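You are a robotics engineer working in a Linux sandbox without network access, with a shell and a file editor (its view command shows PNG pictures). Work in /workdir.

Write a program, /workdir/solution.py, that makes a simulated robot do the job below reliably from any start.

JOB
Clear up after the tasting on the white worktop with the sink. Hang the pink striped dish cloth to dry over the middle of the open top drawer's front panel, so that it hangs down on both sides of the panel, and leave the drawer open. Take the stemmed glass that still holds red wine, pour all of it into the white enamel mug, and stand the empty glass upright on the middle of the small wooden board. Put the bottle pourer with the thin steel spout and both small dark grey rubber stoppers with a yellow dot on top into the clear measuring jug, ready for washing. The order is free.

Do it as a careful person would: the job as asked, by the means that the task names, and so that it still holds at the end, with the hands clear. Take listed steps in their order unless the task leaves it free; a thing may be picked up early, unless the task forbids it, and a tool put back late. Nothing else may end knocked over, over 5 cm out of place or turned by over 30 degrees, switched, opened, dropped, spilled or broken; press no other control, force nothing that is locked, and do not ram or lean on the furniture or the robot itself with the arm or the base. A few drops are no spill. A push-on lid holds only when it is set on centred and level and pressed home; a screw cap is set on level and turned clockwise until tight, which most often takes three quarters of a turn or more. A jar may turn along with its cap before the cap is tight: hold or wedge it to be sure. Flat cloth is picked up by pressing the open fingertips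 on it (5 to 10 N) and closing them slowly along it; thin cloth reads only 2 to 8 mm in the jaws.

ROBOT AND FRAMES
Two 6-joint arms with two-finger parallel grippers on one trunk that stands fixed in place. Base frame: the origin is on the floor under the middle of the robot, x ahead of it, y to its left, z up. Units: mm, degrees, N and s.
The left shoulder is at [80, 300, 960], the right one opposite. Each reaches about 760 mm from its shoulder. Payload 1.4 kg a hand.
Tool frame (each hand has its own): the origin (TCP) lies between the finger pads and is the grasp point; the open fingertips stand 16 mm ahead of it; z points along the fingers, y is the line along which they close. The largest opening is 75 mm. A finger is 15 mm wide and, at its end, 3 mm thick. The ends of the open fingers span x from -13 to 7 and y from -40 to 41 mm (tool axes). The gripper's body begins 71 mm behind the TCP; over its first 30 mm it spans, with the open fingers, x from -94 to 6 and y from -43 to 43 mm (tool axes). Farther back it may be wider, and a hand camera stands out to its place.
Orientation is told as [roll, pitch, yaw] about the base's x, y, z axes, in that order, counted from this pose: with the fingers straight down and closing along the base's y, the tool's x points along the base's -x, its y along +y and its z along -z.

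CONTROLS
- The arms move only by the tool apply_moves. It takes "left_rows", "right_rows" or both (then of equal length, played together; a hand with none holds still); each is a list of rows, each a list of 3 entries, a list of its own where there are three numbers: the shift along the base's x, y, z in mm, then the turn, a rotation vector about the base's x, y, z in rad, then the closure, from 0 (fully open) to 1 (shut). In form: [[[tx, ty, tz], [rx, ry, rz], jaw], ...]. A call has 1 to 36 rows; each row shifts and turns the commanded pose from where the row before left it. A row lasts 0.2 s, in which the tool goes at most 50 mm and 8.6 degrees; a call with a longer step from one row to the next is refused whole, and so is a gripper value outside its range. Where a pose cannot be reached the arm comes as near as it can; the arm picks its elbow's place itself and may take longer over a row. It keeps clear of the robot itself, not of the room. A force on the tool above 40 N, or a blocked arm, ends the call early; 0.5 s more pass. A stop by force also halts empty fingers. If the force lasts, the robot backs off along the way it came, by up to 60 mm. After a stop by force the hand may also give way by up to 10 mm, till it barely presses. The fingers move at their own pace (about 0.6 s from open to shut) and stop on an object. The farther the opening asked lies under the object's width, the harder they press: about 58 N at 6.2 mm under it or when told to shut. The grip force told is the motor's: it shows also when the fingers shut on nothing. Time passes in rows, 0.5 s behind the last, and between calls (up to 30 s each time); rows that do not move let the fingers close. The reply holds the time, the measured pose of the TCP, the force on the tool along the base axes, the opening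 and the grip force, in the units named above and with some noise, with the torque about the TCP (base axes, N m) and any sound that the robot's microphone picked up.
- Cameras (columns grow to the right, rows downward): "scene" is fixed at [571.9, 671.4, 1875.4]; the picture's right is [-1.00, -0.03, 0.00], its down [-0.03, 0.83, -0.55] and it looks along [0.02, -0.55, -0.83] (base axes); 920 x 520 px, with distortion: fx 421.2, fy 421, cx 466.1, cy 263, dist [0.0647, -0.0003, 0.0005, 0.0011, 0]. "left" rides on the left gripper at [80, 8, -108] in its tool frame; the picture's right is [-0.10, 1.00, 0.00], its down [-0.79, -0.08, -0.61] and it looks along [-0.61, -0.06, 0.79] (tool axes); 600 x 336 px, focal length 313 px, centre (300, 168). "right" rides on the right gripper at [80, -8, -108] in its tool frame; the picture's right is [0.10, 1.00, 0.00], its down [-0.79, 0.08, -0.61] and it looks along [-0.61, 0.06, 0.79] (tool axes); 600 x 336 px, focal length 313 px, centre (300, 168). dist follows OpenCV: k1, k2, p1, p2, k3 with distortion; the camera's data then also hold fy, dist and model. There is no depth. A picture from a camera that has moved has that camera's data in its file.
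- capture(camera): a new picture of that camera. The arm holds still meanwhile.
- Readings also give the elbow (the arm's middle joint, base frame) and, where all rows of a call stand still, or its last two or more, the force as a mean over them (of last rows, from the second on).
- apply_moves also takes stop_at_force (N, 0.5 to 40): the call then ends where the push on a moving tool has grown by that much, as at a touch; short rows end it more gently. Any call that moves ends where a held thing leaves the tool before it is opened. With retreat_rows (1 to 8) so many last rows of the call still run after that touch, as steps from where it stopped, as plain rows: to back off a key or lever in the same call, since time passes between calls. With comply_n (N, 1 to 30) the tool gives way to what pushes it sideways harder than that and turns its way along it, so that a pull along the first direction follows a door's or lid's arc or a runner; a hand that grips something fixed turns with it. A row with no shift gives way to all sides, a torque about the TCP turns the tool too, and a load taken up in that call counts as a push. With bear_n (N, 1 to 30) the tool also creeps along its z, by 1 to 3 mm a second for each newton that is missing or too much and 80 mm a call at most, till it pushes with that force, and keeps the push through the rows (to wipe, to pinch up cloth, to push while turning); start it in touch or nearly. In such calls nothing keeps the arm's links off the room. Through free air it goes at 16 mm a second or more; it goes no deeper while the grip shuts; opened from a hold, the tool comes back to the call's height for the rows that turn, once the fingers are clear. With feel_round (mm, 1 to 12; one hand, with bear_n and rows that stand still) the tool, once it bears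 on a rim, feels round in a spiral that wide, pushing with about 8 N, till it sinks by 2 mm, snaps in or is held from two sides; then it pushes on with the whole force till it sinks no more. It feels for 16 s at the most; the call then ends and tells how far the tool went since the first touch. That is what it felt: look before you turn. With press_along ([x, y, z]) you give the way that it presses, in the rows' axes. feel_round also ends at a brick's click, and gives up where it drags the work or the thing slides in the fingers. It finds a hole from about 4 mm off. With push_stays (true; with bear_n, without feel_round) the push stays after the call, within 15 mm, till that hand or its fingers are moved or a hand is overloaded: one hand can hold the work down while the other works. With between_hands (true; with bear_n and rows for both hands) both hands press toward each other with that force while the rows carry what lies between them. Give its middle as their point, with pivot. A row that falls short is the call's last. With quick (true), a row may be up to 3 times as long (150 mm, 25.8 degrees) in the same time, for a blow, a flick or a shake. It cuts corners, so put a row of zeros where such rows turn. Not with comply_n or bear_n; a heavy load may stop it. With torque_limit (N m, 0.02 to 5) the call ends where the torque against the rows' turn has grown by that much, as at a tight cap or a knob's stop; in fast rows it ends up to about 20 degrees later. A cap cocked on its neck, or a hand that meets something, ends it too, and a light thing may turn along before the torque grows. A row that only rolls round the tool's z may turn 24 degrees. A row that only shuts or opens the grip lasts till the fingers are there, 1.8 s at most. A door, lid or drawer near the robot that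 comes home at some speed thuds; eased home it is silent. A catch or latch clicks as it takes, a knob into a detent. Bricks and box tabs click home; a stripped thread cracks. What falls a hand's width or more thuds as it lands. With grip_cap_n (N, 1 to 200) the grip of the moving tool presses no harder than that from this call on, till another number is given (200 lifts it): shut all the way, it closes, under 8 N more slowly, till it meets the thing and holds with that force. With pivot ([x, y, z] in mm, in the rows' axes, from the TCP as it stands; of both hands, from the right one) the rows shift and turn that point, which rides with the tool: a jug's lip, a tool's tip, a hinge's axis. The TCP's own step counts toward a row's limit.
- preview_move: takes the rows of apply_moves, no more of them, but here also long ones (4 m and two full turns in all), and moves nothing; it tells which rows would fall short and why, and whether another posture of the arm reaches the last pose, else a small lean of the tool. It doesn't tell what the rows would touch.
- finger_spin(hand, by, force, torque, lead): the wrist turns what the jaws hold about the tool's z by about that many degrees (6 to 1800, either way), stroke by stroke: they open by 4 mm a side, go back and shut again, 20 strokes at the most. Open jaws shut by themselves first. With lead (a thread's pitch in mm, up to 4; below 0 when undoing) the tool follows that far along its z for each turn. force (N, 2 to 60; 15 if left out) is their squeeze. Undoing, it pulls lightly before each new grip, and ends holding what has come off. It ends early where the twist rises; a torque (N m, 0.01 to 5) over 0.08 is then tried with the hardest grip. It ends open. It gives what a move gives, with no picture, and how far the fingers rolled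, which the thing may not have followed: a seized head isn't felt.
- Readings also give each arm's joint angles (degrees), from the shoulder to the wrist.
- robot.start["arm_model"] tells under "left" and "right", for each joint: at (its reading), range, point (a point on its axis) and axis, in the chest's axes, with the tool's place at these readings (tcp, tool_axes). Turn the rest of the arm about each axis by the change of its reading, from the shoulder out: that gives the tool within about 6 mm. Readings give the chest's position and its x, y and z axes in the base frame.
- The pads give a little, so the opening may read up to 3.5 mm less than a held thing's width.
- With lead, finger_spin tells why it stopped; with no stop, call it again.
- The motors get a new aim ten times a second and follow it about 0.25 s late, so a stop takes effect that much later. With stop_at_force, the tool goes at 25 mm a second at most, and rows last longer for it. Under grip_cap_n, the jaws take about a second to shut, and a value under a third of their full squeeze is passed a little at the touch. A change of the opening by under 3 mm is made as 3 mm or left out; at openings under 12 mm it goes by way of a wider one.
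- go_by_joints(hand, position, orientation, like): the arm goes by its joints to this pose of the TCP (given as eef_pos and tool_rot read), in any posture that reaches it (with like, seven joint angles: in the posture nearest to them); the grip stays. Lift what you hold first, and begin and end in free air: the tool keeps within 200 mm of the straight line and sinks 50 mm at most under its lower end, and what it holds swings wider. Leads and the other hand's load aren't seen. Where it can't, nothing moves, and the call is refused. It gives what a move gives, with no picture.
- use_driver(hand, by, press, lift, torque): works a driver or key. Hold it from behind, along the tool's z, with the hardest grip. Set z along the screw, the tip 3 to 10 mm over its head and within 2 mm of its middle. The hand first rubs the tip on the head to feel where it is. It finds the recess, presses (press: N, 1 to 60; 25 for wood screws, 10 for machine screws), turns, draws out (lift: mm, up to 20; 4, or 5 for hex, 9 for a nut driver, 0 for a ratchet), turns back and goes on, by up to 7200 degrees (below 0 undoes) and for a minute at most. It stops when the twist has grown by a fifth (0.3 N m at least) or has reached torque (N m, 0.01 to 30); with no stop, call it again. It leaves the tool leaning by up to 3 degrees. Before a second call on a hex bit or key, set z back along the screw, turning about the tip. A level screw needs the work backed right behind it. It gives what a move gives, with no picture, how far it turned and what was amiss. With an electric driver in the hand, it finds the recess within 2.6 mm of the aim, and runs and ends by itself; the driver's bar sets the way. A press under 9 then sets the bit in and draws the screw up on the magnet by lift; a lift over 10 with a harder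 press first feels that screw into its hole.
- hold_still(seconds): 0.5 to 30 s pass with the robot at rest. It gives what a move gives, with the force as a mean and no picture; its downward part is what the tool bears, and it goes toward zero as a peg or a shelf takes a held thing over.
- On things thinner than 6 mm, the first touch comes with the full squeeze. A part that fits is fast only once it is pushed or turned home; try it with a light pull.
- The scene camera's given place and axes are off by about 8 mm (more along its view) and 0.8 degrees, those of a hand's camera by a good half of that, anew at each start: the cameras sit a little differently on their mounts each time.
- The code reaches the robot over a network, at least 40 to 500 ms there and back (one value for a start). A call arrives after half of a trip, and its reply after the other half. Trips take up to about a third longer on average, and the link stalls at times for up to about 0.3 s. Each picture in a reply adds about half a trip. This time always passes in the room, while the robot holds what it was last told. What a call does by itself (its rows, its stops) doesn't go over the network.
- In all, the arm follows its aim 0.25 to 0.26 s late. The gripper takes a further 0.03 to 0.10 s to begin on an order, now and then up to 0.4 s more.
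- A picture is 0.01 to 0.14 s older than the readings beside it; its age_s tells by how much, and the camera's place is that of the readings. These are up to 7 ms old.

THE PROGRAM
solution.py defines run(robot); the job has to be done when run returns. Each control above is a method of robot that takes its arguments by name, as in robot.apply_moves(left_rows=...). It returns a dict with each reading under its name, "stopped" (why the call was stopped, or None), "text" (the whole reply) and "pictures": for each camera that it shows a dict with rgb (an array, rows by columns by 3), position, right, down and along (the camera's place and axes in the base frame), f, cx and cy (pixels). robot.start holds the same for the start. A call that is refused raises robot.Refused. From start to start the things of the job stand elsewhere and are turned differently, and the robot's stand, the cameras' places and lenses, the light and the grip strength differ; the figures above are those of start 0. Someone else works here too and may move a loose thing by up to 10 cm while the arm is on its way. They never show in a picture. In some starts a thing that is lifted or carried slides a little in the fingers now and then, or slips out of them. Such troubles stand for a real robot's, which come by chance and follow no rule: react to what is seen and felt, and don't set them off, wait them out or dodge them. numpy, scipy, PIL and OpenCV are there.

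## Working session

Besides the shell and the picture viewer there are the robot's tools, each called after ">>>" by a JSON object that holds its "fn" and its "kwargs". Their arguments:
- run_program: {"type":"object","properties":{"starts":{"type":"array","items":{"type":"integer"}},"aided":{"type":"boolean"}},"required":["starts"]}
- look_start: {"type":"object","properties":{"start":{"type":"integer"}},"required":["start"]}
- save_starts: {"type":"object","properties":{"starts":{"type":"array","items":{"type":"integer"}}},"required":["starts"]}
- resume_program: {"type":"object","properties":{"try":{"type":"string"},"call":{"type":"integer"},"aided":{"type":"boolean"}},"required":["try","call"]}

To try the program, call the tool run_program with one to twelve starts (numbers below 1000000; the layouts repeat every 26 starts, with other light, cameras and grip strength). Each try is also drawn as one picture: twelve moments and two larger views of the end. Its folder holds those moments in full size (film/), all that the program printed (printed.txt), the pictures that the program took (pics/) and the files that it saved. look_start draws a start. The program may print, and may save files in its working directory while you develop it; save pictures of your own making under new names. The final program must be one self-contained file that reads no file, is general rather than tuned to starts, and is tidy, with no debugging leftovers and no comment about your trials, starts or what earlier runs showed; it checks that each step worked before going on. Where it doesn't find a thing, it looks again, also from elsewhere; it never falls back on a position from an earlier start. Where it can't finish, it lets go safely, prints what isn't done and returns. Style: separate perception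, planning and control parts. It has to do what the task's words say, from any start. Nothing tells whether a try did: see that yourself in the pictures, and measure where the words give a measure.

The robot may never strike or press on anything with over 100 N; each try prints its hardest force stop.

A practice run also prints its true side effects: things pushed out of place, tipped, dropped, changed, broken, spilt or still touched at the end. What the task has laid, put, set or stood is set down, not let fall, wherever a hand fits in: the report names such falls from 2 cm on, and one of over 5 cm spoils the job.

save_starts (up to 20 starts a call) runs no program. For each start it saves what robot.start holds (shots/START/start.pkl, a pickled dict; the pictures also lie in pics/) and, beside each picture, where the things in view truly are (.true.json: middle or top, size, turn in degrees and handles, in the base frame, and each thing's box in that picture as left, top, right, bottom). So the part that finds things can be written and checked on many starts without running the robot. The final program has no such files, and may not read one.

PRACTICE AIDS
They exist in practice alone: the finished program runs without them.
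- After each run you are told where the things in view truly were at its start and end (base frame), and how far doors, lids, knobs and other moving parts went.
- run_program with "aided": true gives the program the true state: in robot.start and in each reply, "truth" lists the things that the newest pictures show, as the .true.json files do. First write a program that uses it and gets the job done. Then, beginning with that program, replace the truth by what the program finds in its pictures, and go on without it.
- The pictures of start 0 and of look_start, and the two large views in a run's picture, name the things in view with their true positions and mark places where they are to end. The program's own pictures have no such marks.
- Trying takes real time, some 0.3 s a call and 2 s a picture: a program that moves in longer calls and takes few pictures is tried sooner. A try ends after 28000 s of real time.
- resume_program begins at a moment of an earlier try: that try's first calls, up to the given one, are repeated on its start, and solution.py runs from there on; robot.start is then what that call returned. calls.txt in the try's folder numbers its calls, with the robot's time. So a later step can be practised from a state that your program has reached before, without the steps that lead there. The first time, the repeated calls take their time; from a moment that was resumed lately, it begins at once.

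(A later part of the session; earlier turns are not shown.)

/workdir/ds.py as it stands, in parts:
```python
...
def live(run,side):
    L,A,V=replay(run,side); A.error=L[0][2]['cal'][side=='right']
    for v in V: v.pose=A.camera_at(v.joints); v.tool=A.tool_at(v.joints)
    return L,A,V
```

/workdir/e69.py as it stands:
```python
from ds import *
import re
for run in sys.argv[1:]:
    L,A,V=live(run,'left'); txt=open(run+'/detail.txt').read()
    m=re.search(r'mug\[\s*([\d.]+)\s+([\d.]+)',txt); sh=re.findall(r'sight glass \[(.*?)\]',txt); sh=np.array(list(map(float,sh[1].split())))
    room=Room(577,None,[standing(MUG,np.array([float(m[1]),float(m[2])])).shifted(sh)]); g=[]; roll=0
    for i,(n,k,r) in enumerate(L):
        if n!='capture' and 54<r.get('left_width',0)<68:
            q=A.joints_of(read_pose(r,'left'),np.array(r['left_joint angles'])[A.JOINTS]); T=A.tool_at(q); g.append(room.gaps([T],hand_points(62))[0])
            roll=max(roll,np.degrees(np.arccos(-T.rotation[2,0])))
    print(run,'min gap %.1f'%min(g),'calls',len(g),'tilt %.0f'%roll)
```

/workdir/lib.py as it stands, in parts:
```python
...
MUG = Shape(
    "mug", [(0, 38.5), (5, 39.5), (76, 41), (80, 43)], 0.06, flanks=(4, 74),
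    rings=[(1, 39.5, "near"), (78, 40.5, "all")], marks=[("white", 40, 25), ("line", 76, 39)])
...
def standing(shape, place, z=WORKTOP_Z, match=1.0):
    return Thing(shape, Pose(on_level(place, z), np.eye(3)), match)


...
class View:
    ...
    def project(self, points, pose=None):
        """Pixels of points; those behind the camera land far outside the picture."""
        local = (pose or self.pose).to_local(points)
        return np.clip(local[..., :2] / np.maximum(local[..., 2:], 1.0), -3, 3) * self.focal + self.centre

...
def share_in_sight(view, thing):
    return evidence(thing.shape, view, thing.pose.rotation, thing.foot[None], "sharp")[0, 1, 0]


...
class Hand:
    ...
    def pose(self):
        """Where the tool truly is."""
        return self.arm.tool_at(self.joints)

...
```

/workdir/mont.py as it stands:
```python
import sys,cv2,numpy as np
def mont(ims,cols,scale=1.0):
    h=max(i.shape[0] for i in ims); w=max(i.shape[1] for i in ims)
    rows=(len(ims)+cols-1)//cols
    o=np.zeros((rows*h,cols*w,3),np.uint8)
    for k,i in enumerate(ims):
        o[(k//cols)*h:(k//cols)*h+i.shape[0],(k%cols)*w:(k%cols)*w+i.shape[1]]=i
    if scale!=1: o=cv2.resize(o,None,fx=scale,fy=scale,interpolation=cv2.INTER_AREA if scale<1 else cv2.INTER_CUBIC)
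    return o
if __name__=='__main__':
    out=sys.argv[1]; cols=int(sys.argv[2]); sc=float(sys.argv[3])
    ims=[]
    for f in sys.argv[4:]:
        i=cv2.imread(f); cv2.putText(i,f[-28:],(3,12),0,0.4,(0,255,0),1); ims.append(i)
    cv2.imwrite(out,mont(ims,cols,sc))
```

>>> {"fn": "run_program", "kwargs": {"starts": [324,325,326,327,328,329,330,331]}}

```text
start 324: the program ran to its end; ended at 357 s after 168 calls; force stops 0; side effects: none; picture: runs/028_start324/film.png
truly, at the start (base frame, mm): dish cloth middle [721.0, -199.0, 911.0], its own corners [[563.0, -354.0, 907.0], [865.0, -357.0, 911.0], [873.0, -53.0, 911.0], [571.0, -51.0, 910.0]], 100% lying open; used tasting glass middle [650.0, 200.0, 986.0], turned 0.0 degrees; enamel mug middle [785.0, 190.0, 950.0], turned 0.0 degrees; wooden box lid middle [689.0, 46.0, 915.0], turned 85.0 degrees; vacuum stopper middle [610.0, 280.0, 927.0], turned 0.0 degrees; measuring jug middle [626.0, 475.0, 984.0], turned 90.0 degrees; vacuum stopper middle [610.0, 340.0, 927.0], turned 0.0 degrees; bottle pourer middle [687.0, 310.0, 948.0], turned 0.0 degrees; top drawer middle [674.0, -209.0, 787.0], slid to 150.0 (shut 0.0, open 475.0); opened wine bottle middle [355.0, -665.0, 1030.0], turned 180.0 degrees; opened wine bottle middle [245.0, -665.0, 1030.0], turned 180.0 degrees
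truly, at the end (base frame, mm): dish cloth middle [465.0, -205.0, 821.0], its own corners [[428.0, -341.0, 729.0], [535.0, -296.0, 768.0], [527.0, -155.0, 768.0], [420.0, -77.0, 771.0]], 29% lying open; used tasting glass middle [688.0, 48.0, 996.0], turned -12.0 degrees; enamel mug middle [785.0, 190.0, 950.0], turned 0.0 degrees; wooden box lid middle [689.0, 46.0, 915.0], turned 85.0 degrees; vacuum stopper middle [652.0, 451.0, 932.0], turned 101.0 degrees; measuring jug middle [626.0, 475.0, 984.0], turned 90.0 degrees; vacuum stopper middle [638.0, 486.0, 932.0], turned -39.0 degrees; bottle pourer middle [606.0, 447.0, 946.0], turned -6.0 degrees; opened wine bottle middle [355.0, -665.0, 1030.0], turned 180.0 degrees; opened wine bottle middle [245.0, -665.0, 1030.0], turned 180.0 degrees; top drawer middle [674.0, -209.0, 787.0], slid to 150.0 (shut 0.0, open 475.0)
truly, parts that move: top drawer slides from 0 (shut) to 475 (open) mm: 150 at the start, 150 to 150 on the way, 150 at the end; kettle switch turns from 0 (shut) to 14 (open) degrees: 0 at the start, 0 to 0 on the way, 0 at the end; spray bottle trigger turns from 0 (shut) to 20 (open) degrees: -0 at the start, -0 to -0 on the way, -0 at the end; tap spout turns from 0 (shut) to 60 (open) degrees: 0 at the start, 0 to 0 on the way, 0 at the end
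  [note] 112 heard: thud
The job is done.

start 325: the program ran to its end; ended at 354 s after 171 calls; force stops 0; side effects: none; picture: runs/028_start325/film.png
truly, at the start (base frame, mm): dish cloth middle [721.0, -199.0, 911.0], its own corners [[563.0, -354.0, 907.0], [865.0, -357.0, 911.0], [873.0, -53.0, 911.0], [571.0, -51.0, 910.0]], 100% lying open; used tasting glass middle [650.0, 200.0, 986.0], turned 0.0 degrees; enamel mug middle [785.0, 190.0, 950.0], turned 0.0 degrees; wooden box lid middle [654.0, 53.0, 915.0], turned -17.0 degrees; vacuum stopper middle [610.0, 280.0, 927.0], turned 0.0 degrees; measuring jug middle [626.0, 475.0, 984.0], turned 90.0 degrees; vacuum stopper middle [610.0, 340.0, 927.0], turned 0.0 degrees; bottle pourer middle [687.0, 310.0, 948.0], turned 0.0 degrees; top drawer middle [674.0, -209.0, 787.0], slid to 150.0 (shut 0.0, open 475.0); opened wine bottle middle [355.0, -665.0, 1030.0], turned 180.0 degrees; opened wine bottle middle [245.0, -665.0, 1030.0], turned 180.0 degrees
truly, at the end (base frame, mm): dish cloth middle [464.0, -208.0, 819.0], its own corners [[428.0, -344.0, 729.0], [532.0, -300.0, 768.0], [532.0, -160.0, 768.0], [424.0, -83.0, 758.0]], 28% lying open; used tasting glass middle [656.0, 50.0, 996.0], turned -14.0 degrees; enamel mug middle [785.0, 190.0, 950.0], turned 0.0 degrees; wooden box lid middle [654.0, 53.0, 915.0], turned -17.0 degrees; vacuum stopper middle [653.0, 462.0, 932.0], turned 87.0 degrees; measuring jug middle [626.0, 475.0, 984.0], turned 90.0 degrees; vacuum stopper middle [634.0, 485.0, 933.0], turned 44.0 degrees; bottle pourer middle [594.0, 449.0, 949.0], turned -63.0 degrees; opened wine bottle middle [355.0, -665.0, 1030.0], turned 180.0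 degrees; opened wine bottle middle [245.0, -665.0, 1030.0], turned 180.0 degrees; top drawer middle [674.0, -209.0, 787.0], slid to 150.0 (shut 0.0, open 475.0)
truly, parts that move: top drawer slides from 0 (shut) to 475 (open) mm: 150 at the start, 150 to 150 on the way, 150 at the end; kettle switch turns from 0 (shut) to 14 (open) degrees: 0 at the start, 0 to 0 on the way, 0 at the end; second drawer slides from 0 (shut) to 475 (open) mm: 0 at the start, 0 to 0 on the way, 0 at the end; spray bottle trigger turns from 0 (shut) to 20 (open) degrees: -0 at the start, -0 to -0 on the way, -0 at the end; tap spout turns from 0 (shut) to 60 (open) degrees: 0 at the start, 0 to 0 on the way, 0 at the end; tap lever turns from 0 (shut) to 40 (open) degrees: 0 at the start, 0 to 0 on the way, 0 at the end
  [note] 113 heard: thud
The job is done.

start 326: the program ran to its end; ended at 424 s after 174 calls; force stops 0; side effects: none; picture: runs/028_start326/film.png
truly, at the start (base frame, mm): dish cloth middle [721.0, -199.0, 911.0], its own corners [[563.0, -354.0, 908.0], [865.0, -357.0, 911.0], [873.0, -53.0, 911.0], [571.0, -51.0, 910.0]], 100% lying open; used tasting glass middle [650.0, 200.0, 986.0], turned 0.0 degrees; enamel mug middle [785.0, 190.0, 950.0], turned 0.0 degrees; wooden box lid middle [665.0, 40.0, 915.0], turned 86.0 degrees; vacuum stopper middle [610.0, 280.0, 927.0], turned 0.0 degrees; measuring jug middle [626.0, 475.0, 984.0], turned 90.0 degrees; vacuum stopper middle [610.0, 340.0, 927.0], turned 0.0 degrees; bottle pourer middle [687.0, 310.0, 948.0], turned 0.0 degrees; top drawer middle [674.0, -209.0, 787.0], slid to 150.0 (shut 0.0, open 475.0); opened wine bottle middle [355.0, -665.0, 1030.0], turned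 180.0 degrees; opened wine bottle middle [245.0, -665.0, 1030.0], turned 180.0 degrees
truly, at the end (base frame, mm): dish cloth middle [464.0, -212.0, 820.0], its own corners [[428.0, -350.0, 727.0], [533.0, -306.0, 768.0], [528.0, -157.0, 768.0], [425.0, -85.0, 760.0]], 29% lying open; used tasting glass middle [667.0, 40.0, 996.0], turned -14.0 degrees; enamel mug middle [785.0, 190.0, 950.0], turned 0.0 degrees; wooden box lid middle [665.0, 40.0, 915.0], turned 86.0 degrees; vacuum stopper middle [623.0, 464.0, 932.0], turned 5.0 degrees; measuring jug middle [626.0, 475.0, 984.0], turned 90.0 degrees; vacuum stopper middle [594.0, 466.0, 954.0], turned 177.0 degrees; bottle pourer middle [653.0, 450.0, 952.0], turned 36.0 degrees; opened wine bottle middle [355.0, -665.0, 1030.0], turned 180.0 degrees; opened wine bottle middle [245.0, -665.0, 1030.0], turned 180.0 degrees; top drawer middle [674.0, -209.0, 787.0], slid to 150.0 (shut 0.0, open 475.0)
truly, parts that move: top drawer slides from 0 (shut) to 475 (open) mm: 150 at the start, 150 to 150 on the way, 150 at the end; kettle switch turns from 0 (shut) to 14 (open) degrees: 0 at the start, 0 to 0 on the way, 0 at the end; spray bottle trigger turns from 0 (shut) to 20 (open) degrees: -0 at the start, -0 to -0 on the way, -0 at the end; tap spout turns from 0 (shut) to 60 (open) degrees: 0 at the start, 0 to 0 on the way, 0 at the end
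  [note] 115 heard: thud
The job is done.

start 327: the program ran to its end; ended at 341 s after 171 calls; force stops 0; side effects: none; picture: runs/028_start327/film.png
truly, at the start (base frame, mm): dish cloth middle [721.0, -199.0, 911.0], its own corners [[563.0, -354.0, 907.0], [865.0, -357.0, 911.0], [873.0, -53.0, 911.0], [571.0, -51.0, 910.0]], 100% lying open; used tasting glass middle [650.0, 200.0, 986.0], turned 0.0 degrees; enamel mug middle [785.0, 190.0, 950.0], turned 0.0 degrees; wooden box lid middle [669.0, 27.0, 915.0], turned -12.0 degrees; vacuum stopper middle [610.0, 280.0, 927.0], turned 0.0 degrees; measuring jug middle [626.0, 475.0, 984.0], turned 90.0 degrees; vacuum stopper middle [610.0, 340.0, 927.0], turned 0.0 degrees; bottle pourer middle [687.0, 310.0, 948.0], turned 0.0 degrees; top drawer middle [674.0, -209.0, 787.0], slid to 150.0 (shut 0.0, open 475.0); opened wine bottle middle [355.0, -665.0, 1030.0], turned 180.0 degrees; opened wine bottle middle [245.0, -665.0, 1030.0], turned 180.0 degrees
truly, at the end (base frame, mm): dish cloth middle [461.0, -209.0, 817.0], its own corners [[422.0, -337.0, 719.0], [513.0, -312.0, 768.0], [532.0, -112.0, 768.0], [446.0, -133.0, 745.0]], 31% lying open; used tasting glass middle [668.0, 27.0, 996.0], turned -23.0 degrees; enamel mug middle [785.0, 190.0, 950.0], turned 0.0 degrees; wooden box lid middle [669.0, 27.0, 915.0], turned -11.0 degrees; vacuum stopper middle [652.0, 468.0, 932.0], turned -16.0 degrees; measuring jug middle [626.0, 475.0, 984.0], turned 90.0 degrees; vacuum stopper middle [624.0, 488.0, 936.0], turned -39.0 degrees; bottle pourer middle [632.0, 436.0, 934.0], turned 63.0 degrees; opened wine bottle middle [355.0, -665.0, 1030.0], turned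 180.0 degrees; opened wine bottle middle [245.0, -665.0, 1030.0], turned 180.0 degrees; top drawer middle [674.0, -209.0, 787.0], slid to 150.0 (shut 0.0, open 475.0)
truly, parts that move: top drawer slides from 0 (shut) to 475 (open) mm: 150 at the start, 150 to 150 on the way, 150 at the end; kettle switch turns from 0 (shut) to 14 (open) degrees: 0 at the start, 0 to 0 on the way, 0 at the end; second drawer slides from 0 (shut) to 475 (open) mm: 0 at the start, 0 to 0 on the way, 0 at the end; spray bottle trigger turns from 0 (shut) to 20 (open) degrees: -0 at the start, -0 to -0 on the way, -0 at the end; tap spout turns from 0 (shut) to 60 (open) degrees: 0 at the start, 0 to 0 on the way, 0 at the end
  [note] 112 heard: thud
The job is done.

start 328: the program ran to its end; ended at 395 s after 181 calls; force stops 0; side effects: none; picture: runs/028_start328/film.png
truly, at the start (base frame, mm): dish cloth middle [721.0, -199.0, 911.0], its own corners [[563.0, -354.0, 907.0], [865.0, -357.0, 911.0], [873.0, -53.0, 911.0], [571.0, -51.0, 910.0]], 100% lying open; used tasting glass middle [650.0, 200.0, 986.0], turned 0.0 degrees; enamel mug middle [785.0, 190.0, 950.0], turned 0.0 degrees; wooden box lid middle [716.0, 46.0, 915.0], turned 81.0 degrees; vacuum stopper middle [610.0, 280.0, 927.0], turned 0.0 degrees; measuring jug middle [626.0, 475.0, 984.0], turned 90.0 degrees; vacuum stopper middle [610.0, 340.0, 927.0], turned 0.0 degrees; bottle pourer middle [687.0, 310.0, 948.0], turned 0.0 degrees; top drawer middle [674.0, -209.0, 787.0], slid to 150.0 (shut 0.0, open 475.0); opened wine bottle middle [355.0, -665.0, 1030.0], turned 180.0 degrees; opened wine bottle middle [245.0, -665.0, 1030.0], turned 180.0 degrees
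truly, at the end (base frame, mm): dish cloth middle [461.0, -215.0, 821.0], its own corners [[425.0, -252.0, 737.0], [509.0, -316.0, 768.0], [532.0, -177.0, 768.0], [427.0, -95.0, 753.0]], 25% lying open; used tasting glass middle [716.0, 47.0, 996.0], turned -12.0 degrees; enamel mug middle [785.0, 190.0, 950.0], turned 0.0 degrees; wooden box lid middle [716.0, 46.0, 915.0], turned 81.0 degrees; vacuum stopper middle [651.0, 462.0, 932.0], turned 89.0 degrees; measuring jug middle [626.0, 475.0, 984.0], turned 90.0 degrees; vacuum stopper middle [604.0, 476.0, 932.0], turned 5.0 degrees; bottle pourer middle [627.0, 433.0, 934.0], turned 66.0 degrees; opened wine bottle middle [355.0, -665.0, 1030.0], turned 180.0 degrees; opened wine bottle middle [245.0, -665.0, 1030.0], turned 180.0 degrees; top drawer middle [674.0, -209.0, 787.0], slid to 150.0 (shut 0.0, open 475.0)
truly, parts that move: top drawer slides from 0 (shut) to 475 (open) mm: 150 at the start, 150 to 150 on the way, 150 at the end; kettle switch turns from 0 (shut) to 14 (open) degrees: 0 at the start, 0 to 0 on the way, 0 at the end; second drawer slides from 0 (shut) to 475 (open) mm: 0 at the start, 0 to 0 on the way, 0 at the end; spray bottle trigger turns from 0 (shut) to 20 (open) degrees: -0 at the start, -0 to -0 on the way, -0 at the end; tap spout turns from 0 (shut) to 60 (open) degrees: 0 at the start, 0 to 0 on the way, 0 at the end
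  [note] 118 heard: thud
The job is done.

start 329: the program ran to its end; ended at 340 s after 170 calls; force stops 0; side effects: none; picture: runs/028_start329/film.png
truly, at the start (base frame, mm): dish cloth middle [721.0, -199.0, 911.0], its own corners [[563.0, -354.0, 907.0], [865.0, -357.0, 911.0], [873.0, -53.0, 911.0], [571.0, -51.0, 910.0]], 100% lying open; used tasting glass middle [650.0, 200.0, 986.0], turned 0.0 degrees; enamel mug middle [785.0, 190.0, 950.0], turned 0.0 degrees; wooden box lid middle [694.0, 58.0, 915.0], turned 16.0 degrees; vacuum stopper middle [610.0, 280.0, 927.0], turned 0.0 degrees; measuring jug middle [626.0, 475.0, 984.0], turned 90.0 degrees; vacuum stopper middle [610.0, 340.0, 927.0], turned 0.0 degrees; bottle pourer middle [687.0, 310.0, 948.0], turned 0.0 degrees; top drawer middle [674.0, -209.0, 787.0], slid to 150.0 (shut 0.0, open 475.0); opened wine bottle middle [355.0, -665.0, 1030.0], turned 180.0 degrees; opened wine bottle middle [245.0, -665.0, 1030.0], turned 180.0 degrees
truly, at the end (base frame, mm): dish cloth middle [465.0, -213.0, 821.0], its own corners [[423.0, -342.0, 726.0], [532.0, -308.0, 768.0], [530.0, -164.0, 768.0], [427.0, -144.0, 773.0]], 28% lying open; used tasting glass middle [695.0, 59.0, 996.0], turned -14.0 degrees; enamel mug middle [785.0, 190.0, 950.0], turned 0.0 degrees; wooden box lid middle [694.0, 58.0, 915.0], turned 16.0 degrees; vacuum stopper middle [654.0, 446.0, 934.0], turned 74.0 degrees; measuring jug middle [626.0, 475.0, 984.0], turned 90.0 degrees; vacuum stopper middle [638.0, 484.0, 931.0], turned -39.0 degrees; bottle pourer middle [615.0, 438.0, 934.0], turned -127.0 degrees; opened wine bottle middle [355.0, -665.0, 1030.0], turned 180.0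 degrees; opened wine bottle middle [245.0, -665.0, 1030.0], turned 180.0 degrees; top drawer middle [674.0, -209.0, 787.0], slid to 150.0 (shut 0.0, open 475.0)
truly, parts that move: top drawer slides from 0 (shut) to 475 (open) mm: 150 at the start, 150 to 150 on the way, 150 at the end; kettle switch turns from 0 (shut) to 14 (open) degrees: 0 at the start, 0 to 0 on the way, 0 at the end; spray bottle trigger turns from 0 (shut) to 20 (open) degrees: -0 at the start, -0 to -0 on the way, -0 at the end; tap spout turns from 0 (shut) to 60 (open) degrees: 0 at the start, 0 to 0 on the way, 0 at the end
  [note] 114 heard: thud
The job is done.

start 330: the program ran to its end; ended at 343 s after 170 calls; force stops 0; side effects: none; picture: runs/028_start330/film.png
truly, at the start (base frame, mm): dish cloth middle [721.0, -199.0, 911.0], its own corners [[563.0, -354.0, 907.0], [865.0, -357.0, 911.0], [873.0, -53.0, 911.0], [571.0, -51.0, 910.0]], 100% lying open; used tasting glass middle [650.0, 200.0, 986.0], turned 0.0 degrees; enamel mug middle [785.0, 190.0, 950.0], turned 0.0 degrees; wooden box lid middle [643.0, 51.0, 915.0], turned -99.0 degrees; vacuum stopper middle [610.0, 280.0, 927.0], turned 0.0 degrees; measuring jug middle [626.0, 475.0, 984.0], turned 90.0 degrees; vacuum stopper middle [610.0, 340.0, 927.0], turned 0.0 degrees; bottle pourer middle [687.0, 310.0, 948.0], turned 0.0 degrees; top drawer middle [674.0, -209.0, 787.0], slid to 150.0 (shut 0.0, open 475.0); opened wine bottle middle [355.0, -665.0, 1030.0], turned 180.0 degrees; opened wine bottle middle [245.0, -665.0, 1030.0], turned 180.0 degrees
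truly, at the end (base frame, mm): dish cloth middle [459.0, -212.0, 818.0], its own corners [[422.0, -346.0, 718.0], [511.0, -318.0, 769.0], [516.0, -102.0, 768.0], [408.0, -97.0, 790.0]], 30% lying open; used tasting glass middle [644.0, 51.0, 996.0], turned -14.0 degrees; enamel mug middle [785.0, 190.0, 950.0], turned 0.0 degrees; wooden box lid middle [643.0, 51.0, 915.0], turned -99.0 degrees; vacuum stopper middle [656.0, 465.0, 932.0], turned 45.0 degrees; measuring jug middle [626.0, 474.0, 984.0], turned 90.0 degrees; vacuum stopper middle [600.0, 464.0, 936.0], turned -167.0 degrees; bottle pourer middle [626.0, 451.0, 934.0], turned 179.0 degrees; opened wine bottle middle [355.0, -665.0, 1030.0], turned 180.0 degrees; opened wine bottle middle [245.0, -665.0, 1030.0], turned 180.0 degrees; top drawer middle [674.0, -209.0, 787.0], slid to 150.0 (shut 0.0, open 475.0)
truly, parts that move: top drawer slides from 0 (shut) to 475 (open) mm: 150 at the start, 150 to 150 on the way, 150 at the end; kettle switch turns from 0 (shut) to 14 (open) degrees: 0 at the start, 0 to 0 on the way, 0 at the end; second drawer slides from 0 (shut) to 475 (open) mm: 0 at the start, 0 to 0 on the way, 0 at the end; spray bottle trigger turns from 0 (shut) to 20 (open) degrees: -0 at the start, -0 to -0 on the way, -0 at the end; tap spout turns from 0 (shut) to 60 (open) degrees: 0 at the start, 0 to 0 on the way, 0 at the end
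  [note] 114 heard: thud
The job is done.

start 331: the program ran to its end; ended at 354 s after 171 calls; force stops 0; side effects: none; picture: runs/028_start331/film.png
truly, at the start (base frame, mm): dish cloth middle [721.0, -199.0, 911.0], its own corners [[563.0, -354.0, 907.0], [865.0, -357.0, 911.0], [873.0, -53.0, 911.0], [571.0, -51.0, 910.0]], 100% lying open; used tasting glass middle [650.0, 200.0, 986.0], turned 0.0 degrees; enamel mug middle [785.0, 190.0, 950.0], turned 0.0 degrees; wooden box lid middle [696.0, 40.0, 915.0], turned -13.0 degrees; vacuum stopper middle [610.0, 280.0, 927.0], turned 0.0 degrees; measuring jug middle [626.0, 475.0, 984.0], turned 90.0 degrees; vacuum stopper middle [610.0, 340.0, 927.0], turned 0.0 degrees; bottle pourer middle [687.0, 310.0, 948.0], turned 0.0 degrees; top drawer middle [674.0, -209.0, 787.0], slid to 150.0 (shut 0.0, open 475.0); opened wine bottle middle [355.0, -665.0, 1030.0], turned 180.0 degrees; opened wine bottle middle [245.0, -665.0, 1030.0], turned 180.0 degrees
truly, at the end (base frame, mm): dish cloth middle [463.0, -209.0, 822.0], its own corners [[425.0, -348.0, 729.0], [535.0, -297.0, 768.0], [529.0, -152.0, 768.0], [421.0, -130.0, 791.0]], 28% lying open; used tasting glass middle [695.0, 42.0, 996.0], turned -13.0 degrees; enamel mug middle [785.0, 190.0, 950.0], turned 0.0 degrees; wooden box lid middle [696.0, 40.0, 915.0], turned -12.0 degrees; vacuum stopper middle [650.0, 472.0, 932.0], turned -20.0 degrees; measuring jug middle [626.0, 474.0, 984.0], turned 90.0 degrees; vacuum stopper middle [648.0, 438.0, 933.0], turned 112.0 degrees; bottle pourer middle [605.0, 467.0, 933.0], turned 142.0 degrees; opened wine bottle middle [355.0, -665.0, 1030.0], turned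 180.0 degrees; opened wine bottle middle [245.0, -665.0, 1030.0], turned 180.0 degrees; top drawer middle [674.0, -209.0, 787.0], slid to 150.0 (shut 0.0, open 475.0)
truly, parts that move: top drawer slides from 0 (shut) to 475 (open) mm: 150 at the start, 150 to 150 on the way, 150 at the end; kettle switch turns from 0 (shut) to 14 (open) degrees: 0 at the start, 0 to 0 on the way, 0 at the end; second drawer slides from 0 (shut) to 475 (open) mm: 0 at the start, 0 to 0 on the way, 0 at the end; spray bottle trigger turns from 0 (shut) to 20 (open) degrees: -0 at the start, -0 to -0 on the way, -0 at the end; tap spout turns from 0 (shut) to 60 (open) degrees: 0 at the start, 0 to 0 on the way, 0 at the end
  [note] 111 heard: thud
The job is done.
```

```bash
cd /workdir; cat > e70.py <<'E'
from ds import *
import re
ims=[]
for run in sys.argv[1:]:
    txt=open(run+'/detail.txt').read(); L,A,V=live(run,'left')
    m=re.search(r'#(\d+) set_opening 7[45]',txt); v=[v for v in V if v.call>int(m[1])][0]
    a=v.rgb[::-1,::-1,::-1][60:,200:400]
    mug=standing(MUG,np.array([769.,190-50*(int(run[-3:])%26 in (6,11,21))]))
    _,_,W=live(run,'right'); w=[w for w in W if w.call>int(m[1])][0]
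    best=max([x for x in V if x.call>int(m[1])+2],key=lambda x:x.pose.position[2]*(share_in_sight(x,mug)>.9)); u=np.round(best.project(mug.top)).astype(int)
    b=cv2.getRectSubPix(best.rgb,(100,138),tuple(map(float,u)))[::-1,::-1,::-1]
    ims.append(np.hstack([a,cv2.resize(b,None,fx=2,fy=2)]))
cv2.imwrite('v/a.png',mont(ims,4))
E
python3 e70.py runs/028_*; python3 e69.py runs/028_*
```

```text
runs/028_start324 min gap 12.0 calls 26 tilt 115
runs/028_start325 min gap 11.4 calls 28 tilt 119
runs/028_start326 min gap 9.9 calls 28 tilt 119
runs/028_start327 min gap 12.8 calls 29 tilt 119
runs/028_start328 min gap 12.2 calls 26 tilt 115
runs/028_start329 min gap 10.6 calls 26 tilt 115
runs/028_start330 min gap 11.4 calls 28 tilt 119
runs/028_start331 min gap 13.5 calls 26 tilt 115
```

View /workdir/v/a.png

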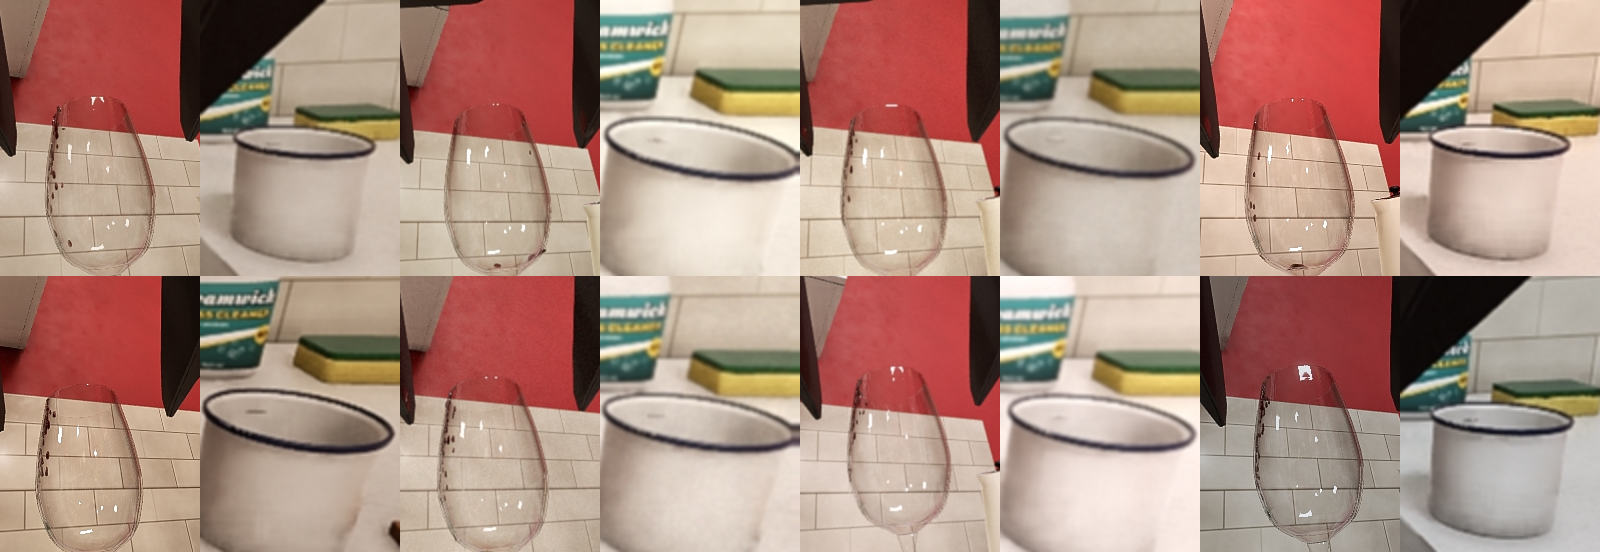

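```bash
cd /workdir && wc -l src/*.py && cat src/d_plan.py
```

```text
  202 src/a_model.py
  230 src/a_things.py
  166 src/b_view.py
  326 src/c_find.py
  282 src/d_plan.py
   34 src/dev_log.py
  201 src/e_ctrl.py
  396 src/f_job.py
 1837 total


# ======================================================================================
# Planning
# ======================================================================================

REACH_MARGIN = 6.0
EASY_ELBOW = 32.0
TRANSIT_CLEARANCE = 30.0
AMPLE_CLEARANCE = 15.0
LEAST_CLEARANCE = 3.0


def eased_path(waypoints, speed, swing):
    """Poses, one a row, along the waypoints, with a gentle start and stop."""
    legs = []
    for start, end in zip(waypoints, waypoints[1:]):
        shift, swing_vector = start.step_to(end)
        legs.append(max(np.linalg.norm(shift) / speed, np.linalg.norm(swing_vector) / swing, 1e-6))
    marks = np.r_[0.0, np.cumsum(legs)]
    rows = int(np.ceil(marks[-1])) + 2
    pace = np.minimum(np.minimum(np.arange(1, rows + 1), np.arange(rows, 0, -1)), 3)
    poses = []
    for along in marks[-1] * np.cumsum(pace) / pace.sum():
        leg = min(np.searchsorted(marks, along, side="right"), len(legs)) - 1
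        poses.append(waypoints[leg].toward(waypoints[leg + 1], (along - marks[leg]) / legs[leg]))
    return poses


def joint_path(arm, poses, near=None, margin=0.0):
    """Joint angles for each pose, or None if one is out of reach."""
    path = []
    for pose in poses:
        near = arm.joints_for(pose, near, margin)
        if near is None:
            return None
        path.append(near)
    return path


def within_reach(arm, position, yaw, pitch, highest=100.0):
    """The pose at this place with the fingers raised no more than the reach demands, or None."""
    for raised in np.arange(pitch, highest + 1.0, 4.0):
        pose = Pose(position, tool_rotation(yaw, raised))
        joints = arm.joints_for(pose, margin=REACH_MARGIN)
        if joints is not None and (joints[arm.ELBOW] >= EASY_ELBOW or raised + 4.0 > highest):
            return pose
    return None


def hull_points(corners, spacing):
    """Points spread over the surface of a convex body."""
    points = []
    for triangle in corners[ConvexHull(corners).simplices]:
        steps = int(np.linalg.norm(triangle - np.roll(triangle, 1, 0), axis=1).max() / spacing) + 1
        shares = np.array([(i, j, steps - i - j) for i in range(steps + 1) for j in range(steps + 1 - i)])
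        points.append(shares @ triangle / steps)
    points = np.vstack(points)
    return points[np.unique(np.round(points / spacing), axis=0, return_index=True)[1]]


def hand_points(opening, held=None):
    """Surface points of the gripper, its camera, the wrist and a held thing, in the tool frame."""
    wrist = np.array([[-44, 0, z] + 34 * heading(yaw) for z in (-86, -250) for yaw in range(0, 360, 45)])
    camera = box_corners((76, 104), (-20, 20), (-134, -106))
    stalk = box_corners((-10, 76), (-12, 12), (-134, -112))
    parts = [hull_points(part, 5.0) for part in gripper_parts(opening)]
    parts += [hull_points(part, 10.0) for part in (wrist, camera, stalk)]
    return np.vstack(parts + ([held.pose.to_world(held.shape.surface())] if held else []))


class Room:
    """What the hands have to keep clear of: the furniture and the things on the worktop."""

    FURNITURE_ALLOWANCE = 7.0

    def __init__(self, front_x, panel, things):
        self.front_x, self.panel, self.things = front_x, panel, list(things)

    def without(self, *things):
        return Room(self.front_x, self.panel, [t for t in self.things if t not in things])

    def shifted(self, shift):
        return Room(self.front_x, self.panel, [thing.shifted(shift) for thing in self.things])

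    def gaps(self, poses, points):
        """For each pose, the least gap between the room and the tool's points."""
        world = np.array([pose.to_world(points) for pose in poses])
        x, y, z = np.moveaxis(world, -1, 0)
        gaps = np.maximum(self.front_x - x, z - WORKTOP_Z)
        if self.panel is not None:
            beside = np.abs(y - self.panel[1]) - PANEL_WIDTH / 2
            gaps = np.minimum(gaps, np.max([self.panel[0] - 50.0 - x, beside, z - PANEL_TOP_Z], axis=0))
        gaps += self.FURNITURE_ALLOWANCE
        for thing in self.things:
            near = np.linalg.norm(world - thing.middle, axis=-1) < thing.shape.extent + thing.shape.MARGIN
            allowance = self.FURNITURE_ALLOWANCE if thing.shape is BOARD else 0.0
            distances = thing.shape.distance(thing.pose.to_local(world[near]))
            gaps[near] = np.minimum(gaps[near], distances + allowance)
        return np.minimum(gaps.min(1), TRANSIT_CLEARANCE)

    def clearance(self, poses, points):
        return float(min(self.gaps(poses, points).min(), AMPLE_CLEARANCE))


def best_plan(arm, options, what):
    """Of (merit, clearance, poses), the poses that are best in merit, clearance and ease of reach."""
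    best, best_score = None, -np.inf
    for merit, clearance, poses in sorted(options, key=lambda option: -option[0] - option[1]):
        if merit + clearance <= best_score:
            break
        path = joint_path(arm, poses, margin=REACH_MARGIN) if clearance >= LEAST_CLEARANCE else None
        if path:
            strain = max(0.0, EASY_ELBOW - min(joints[arm.ELBOW] for joints in path)) / 3.0
            if merit + clearance - strain > best_score:
                best, best_score = poses, merit + clearance - strain
    if best is None:
        raise StepFailed(f"no free way within reach {what}")
    return best


def plan_transit(arm, room, start, goal, points, level=False):
    """Waypoints from start to goal, over or round the things; with level the tilt is kept."""
    def via(pose, z, back):
        yaw = arm.bearing_of(pose.position)
        moved = Pose(on_level(pose.position - back * heading(yaw), z), pose.rotation)
        if level or arm.joints_for(moved, margin=REACH_MARGIN) is not None:
            return moved
        return within_reach(arm, moved.position, yaw, np.degrees(np.arccos(-pose.rotation[2, 2])))

    def detours():
        yield [goal]
        heights = start.position[2], goal.position[2]
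        for lift, back in sorted(product((0, 40, 80, 130, 190), (0, 50, 100, 160)), key=sum):
            yield [via(start, max(heights) + lift, back), via(goal, max(heights) + lift, back), goal]
            if back:
                yield [via(start, heights[0], back), via(start, max(heights) + lift, back),
                       via(goal, max(heights) + lift, back), via(goal, heights[1], back), goal]

    end_gaps = room.gaps([start, goal], points) - 1.5
    best, least_lack = None, np.inf
    for waypoints in detours():
        if None in waypoints:
            continue
        poses = eased_path([start] + waypoints, 12.0, 5.0)
        places = np.array([pose.position for pose in poses])
        away = np.linalg.norm(places[:, None] - [start.position, goal.position], axis=2)
        gaps = room.gaps(poses, points)
        lack = (np.minimum((end_gaps + 0.2 * away).min(1), TRANSIT_CLEARANCE) - gaps).max()
        if (lack < least_lack and gaps.min() >= min(LEAST_CLEARANCE, *end_gaps)
                and joint_path(arm, eased_path([start] + waypoints, 30.0, 8.0))):
            best, least_lack = waypoints, lack
            if lack <= 0.0:
                break
    if best is None:
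        raise StepFailed(f"no free way for the {arm.side} hand to {np.round(goal.position)}")
    return best


def plan_pick(arm, room, part, opening):
    """Poses before, at and after the grip on a small part.

    One that lies is taken across its length; a pourer that is hard to get at, by its spout.
    """
    points, options = hand_points(opening), []
    length = part.pose.rotation[:, 0] * isinstance(part.shape, Fallen)
    back = np.clip(part.foot[0] - room.front_x - 40.0, 0.0, 15.0)
    ways = [(0.0, pitch) for pitch in range(22, 59, 6)]
    ways += [(22.0, pitch) for pitch in range(52, 71, 6) if part.shape is POURER]
    for swing, (rise, pitch), lean in product(range(-60, 61, 15), ways, (0, -12, 12)):
        yaw = arm.bearing_of(part.grip) + swing
        grip = Pose(part.grip + rise * UP, turn(lean * heading(yaw)) @ tool_rotation(yaw, pitch))
        poses = [grip.shifted(-45.0 * grip.rotation[:, 2]), grip,
                 grip.shifted(25.0 * UP - back * heading(yaw))]
        askew = grip.rotation[:, 1] @ length
        merit = -(swing / 20.0) ** 2 - abs(pitch - 40) / 10.0 - (abs(lean) + rise) / 4.0 - 20.0 * askew ** 2
        options.append((merit, room.without(part).clearance(poses, points), poses))
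    return best_plan(arm, options, f"to the {part.shape.name}")


def plan_look_at_jug(arm, jug):
    """A pose just short of the jug from which the hand's camera shows nearly all of it."""
    yaw = arm.bearing_of(jug.top)
    pose = within_reach(arm, jug.top - 115.0 * heading(yaw) + 25.0 * UP, yaw, 24.0)
    if pose is None:
        raise StepFailed("the jug is out of reach")
    return pose


def plan_release_in_jug(arm, room, jug, held, width, opening):
    """Poses over the jug and as deep in its mouth as the hand safely fits."""
    points, options = np.vstack([hand_points(width, held), hand_points(opening)]), []
    yaw = arm.bearing_of(jug.top)
    for pitch, ahead in product((44, 48, 52, 58, 66, 74), (0, 6, 12)):
        mouth = Pose(jug.top + ahead * heading(yaw), tool_rotation(yaw, pitch))
        over = within_reach(arm, mouth.position + (np.linalg.norm(held.foot) + 30.0) * UP, yaw, pitch)
        depths = np.arange(-18.0, 37.0, 6.0)
        gaps = np.minimum.accumulate(room.gaps([mouth.shifted(-depth * UP) for depth in depths], points))
        options += [(depth / 4.0, min(gap, AMPLE_CLEARANCE), [over, mouth.shifted(-depth * UP)])
                    for depth, gap in zip(depths, gaps[1:]) if over is not None and gap > 8.0]
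    return best_plan(arm, options, "into the jug")


def plan_glass_grip(arm, room, glass, board):
    """Poses before, at and after the grip on the bowl, such that the glass can go on the board."""
    points, options = hand_points(FULL_OPENING), []
    for swing, pitch in product((0, -12, 12, -24, 24), (80, 83, 86, 89)):
        yaw = arm.bearing_of(glass.foot) + swing
        grip = Pose(glass.grip, tool_rotation(yaw, pitch))
        poses = [grip.shifted(-75.0 * heading(yaw)), grip, grip.shifted(40.0 * UP)]
        on_board = Pose(board.top + GLASS.grip, tool_rotation(arm.bearing_of(board.top), pitch))
        reaches_board = arm.joints_for(on_board.shifted(20.0 * UP), margin=REACH_MARGIN) is not None
        merit = -abs(swing) / 12.0 - abs(pitch - 83) / 3.0 + 6.0 * reaches_board
        options.append((merit, room.without(glass).clearance(poses, points), poses))
    return best_plan(arm, options, "to the glass")


def plan_pour(arm, room, held, width, mug):
    """Poses that bring the glass up to the mug and roll it over, its lip above the middle and low."""
    points, plans = hand_points(width, held), []
    upright = np.degrees(np.arctan2(-held.pose.rotation[0, 2], -held.pose.rotation[2, 2]))

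    def pouring(yaw, pitch, roll, nearer, height):
        rotation = tool_rotation(yaw, upright + min(1.0, abs(roll) / 50.0) * (pitch - upright), roll)
        glass = held.carried_by(Pose(np.zeros(3), rotation))
        axis = glass.pose.rotation[:, 2]
        lip = glass.top + GLASS.profile[-1, 1] * unit(axis * axis[2] - UP)
        back = nearer + max(0.0, 60.0 - abs(roll))
        target = mug.top + height * UP - 8.0 * unit(axis * [1, 1, 0]) - back * heading(yaw)
        return Pose(target - lip, rotation)

    for side, (pitch, nearer) in product((-1, 1), ((92, 6), (97, 8), (100, 14), (104, 20))):
        yaw = arm.bearing_of(mug.top) + 4.0 * side
        poses, excess = [], 0.0
        for roll, lowest in ((30, 110), (45, 80), (60, 55), (70, 45), (80, 38), (90, 32),
                             (100, 28), (106, 26), (111, 26), (115, 26), (119, 26), (123, 26)):
            choices = (pouring(yaw, pitch, side * roll, nearer, lowest + extra) for extra in range(0, 61, 4))
            pose = next((pose for pose in choices if room.clearance([pose], points) >= AMPLE_CLEARANCE), None)
            joints = None if pose is None else arm.joints_for(pose, margin=0.5)
            if joints is None or joints[arm.ELBOW] < arm.limits[arm.ELBOW, 0] + REACH_MARGIN:
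                break
            poses.append(pose)
            ideal = pouring(yaw, pitch, side * roll, nearer, lowest)
            excess = max(excess, pose.position[2] - ideal.position[2])
        if len(poses) >= 8:
            plans.append((2.0 * min(len(poses), 11) - nearer / 4.0 - excess / 8.0 - side, poses))
    if not plans:
        raise StepFailed("the mug is out of reach for pouring")
    return max(plans, key=lambda plan: plan[0])[1]


def plan_set_down(arm, room, held, width, opening, place):
    """Poses over a place, with the held thing standing on it, and drawn back from it."""
    shut, opened, options = hand_points(width), hand_points(opening), []
    upright = held.pose.inverse()
    for swing, nearer in product((0, -10, 10, -20, 20), (0, 4, 8, 12, 18)):
        yaw = arm.bearing_of(place) + swing
        facing = turn((yaw - bearing(upright.rotation[:, 2])) * UP)
        down = Pose(place - nearer * heading(yaw), facing) @ upright
        poses = [down.shifted(25.0 * UP - 3.0 * heading(yaw)), down,
                 down.shifted(4.0 * UP - 75.0 * heading(yaw))]
        clearance = min(room.clearance(poses[:2], shut), room.clearance(poses[1:], opened))
        options.append((-abs(swing) / 10.0 - nearer, clearance, poses))
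    return best_plan(arm, options, f"to set the {held.shape.name} down")


def plan_hang(arm, cloth, front_x, panel):
    """The pose that pinches the cloth's front edge, and those that draw it half way over the panel."""
    edge, yaw, length = cloth.front_edge()
    inset = max(22.0, (front_x + 24.0 - edge[0]) / heading(yaw)[0])
    place = edge + inset * heading(yaw)
    pinch = within_reach(arm, place + 17.0 * UP, np.clip(yaw, -25.0, 25.0), 32.0, 56.0)
    if pinch is None:
        raise StepFailed("the cloth is out of reach")
    trailing = max(length - inset, CLOTH_LENGTH - length + inset)
    pull = np.clip(trailing - 145.0, 70.0, 128.0)
    rim = panel - [PANEL_THICKNESS / 2, 0, 0]
    way = [(on_level([front_x - 10.0, (place[1] + panel[1]) / 2], WORKTOP_Z + 45.0), 36.0),
           (rim + [-30.0, 0.0, 75.0], 36.0)]
    way += [(rim + pull * np.array([-np.cos(angle), 0.0, np.sin(angle)]) + [-8.0, 0.0, 12.0], pitch)
            for angle, pitch in zip(np.radians([20.0, -10.0, -44.0]), (36.0, 40.0, 45.0))]
    return pinch, [within_reach(arm, place, 0.0, pitch) for place, pitch in way]
```

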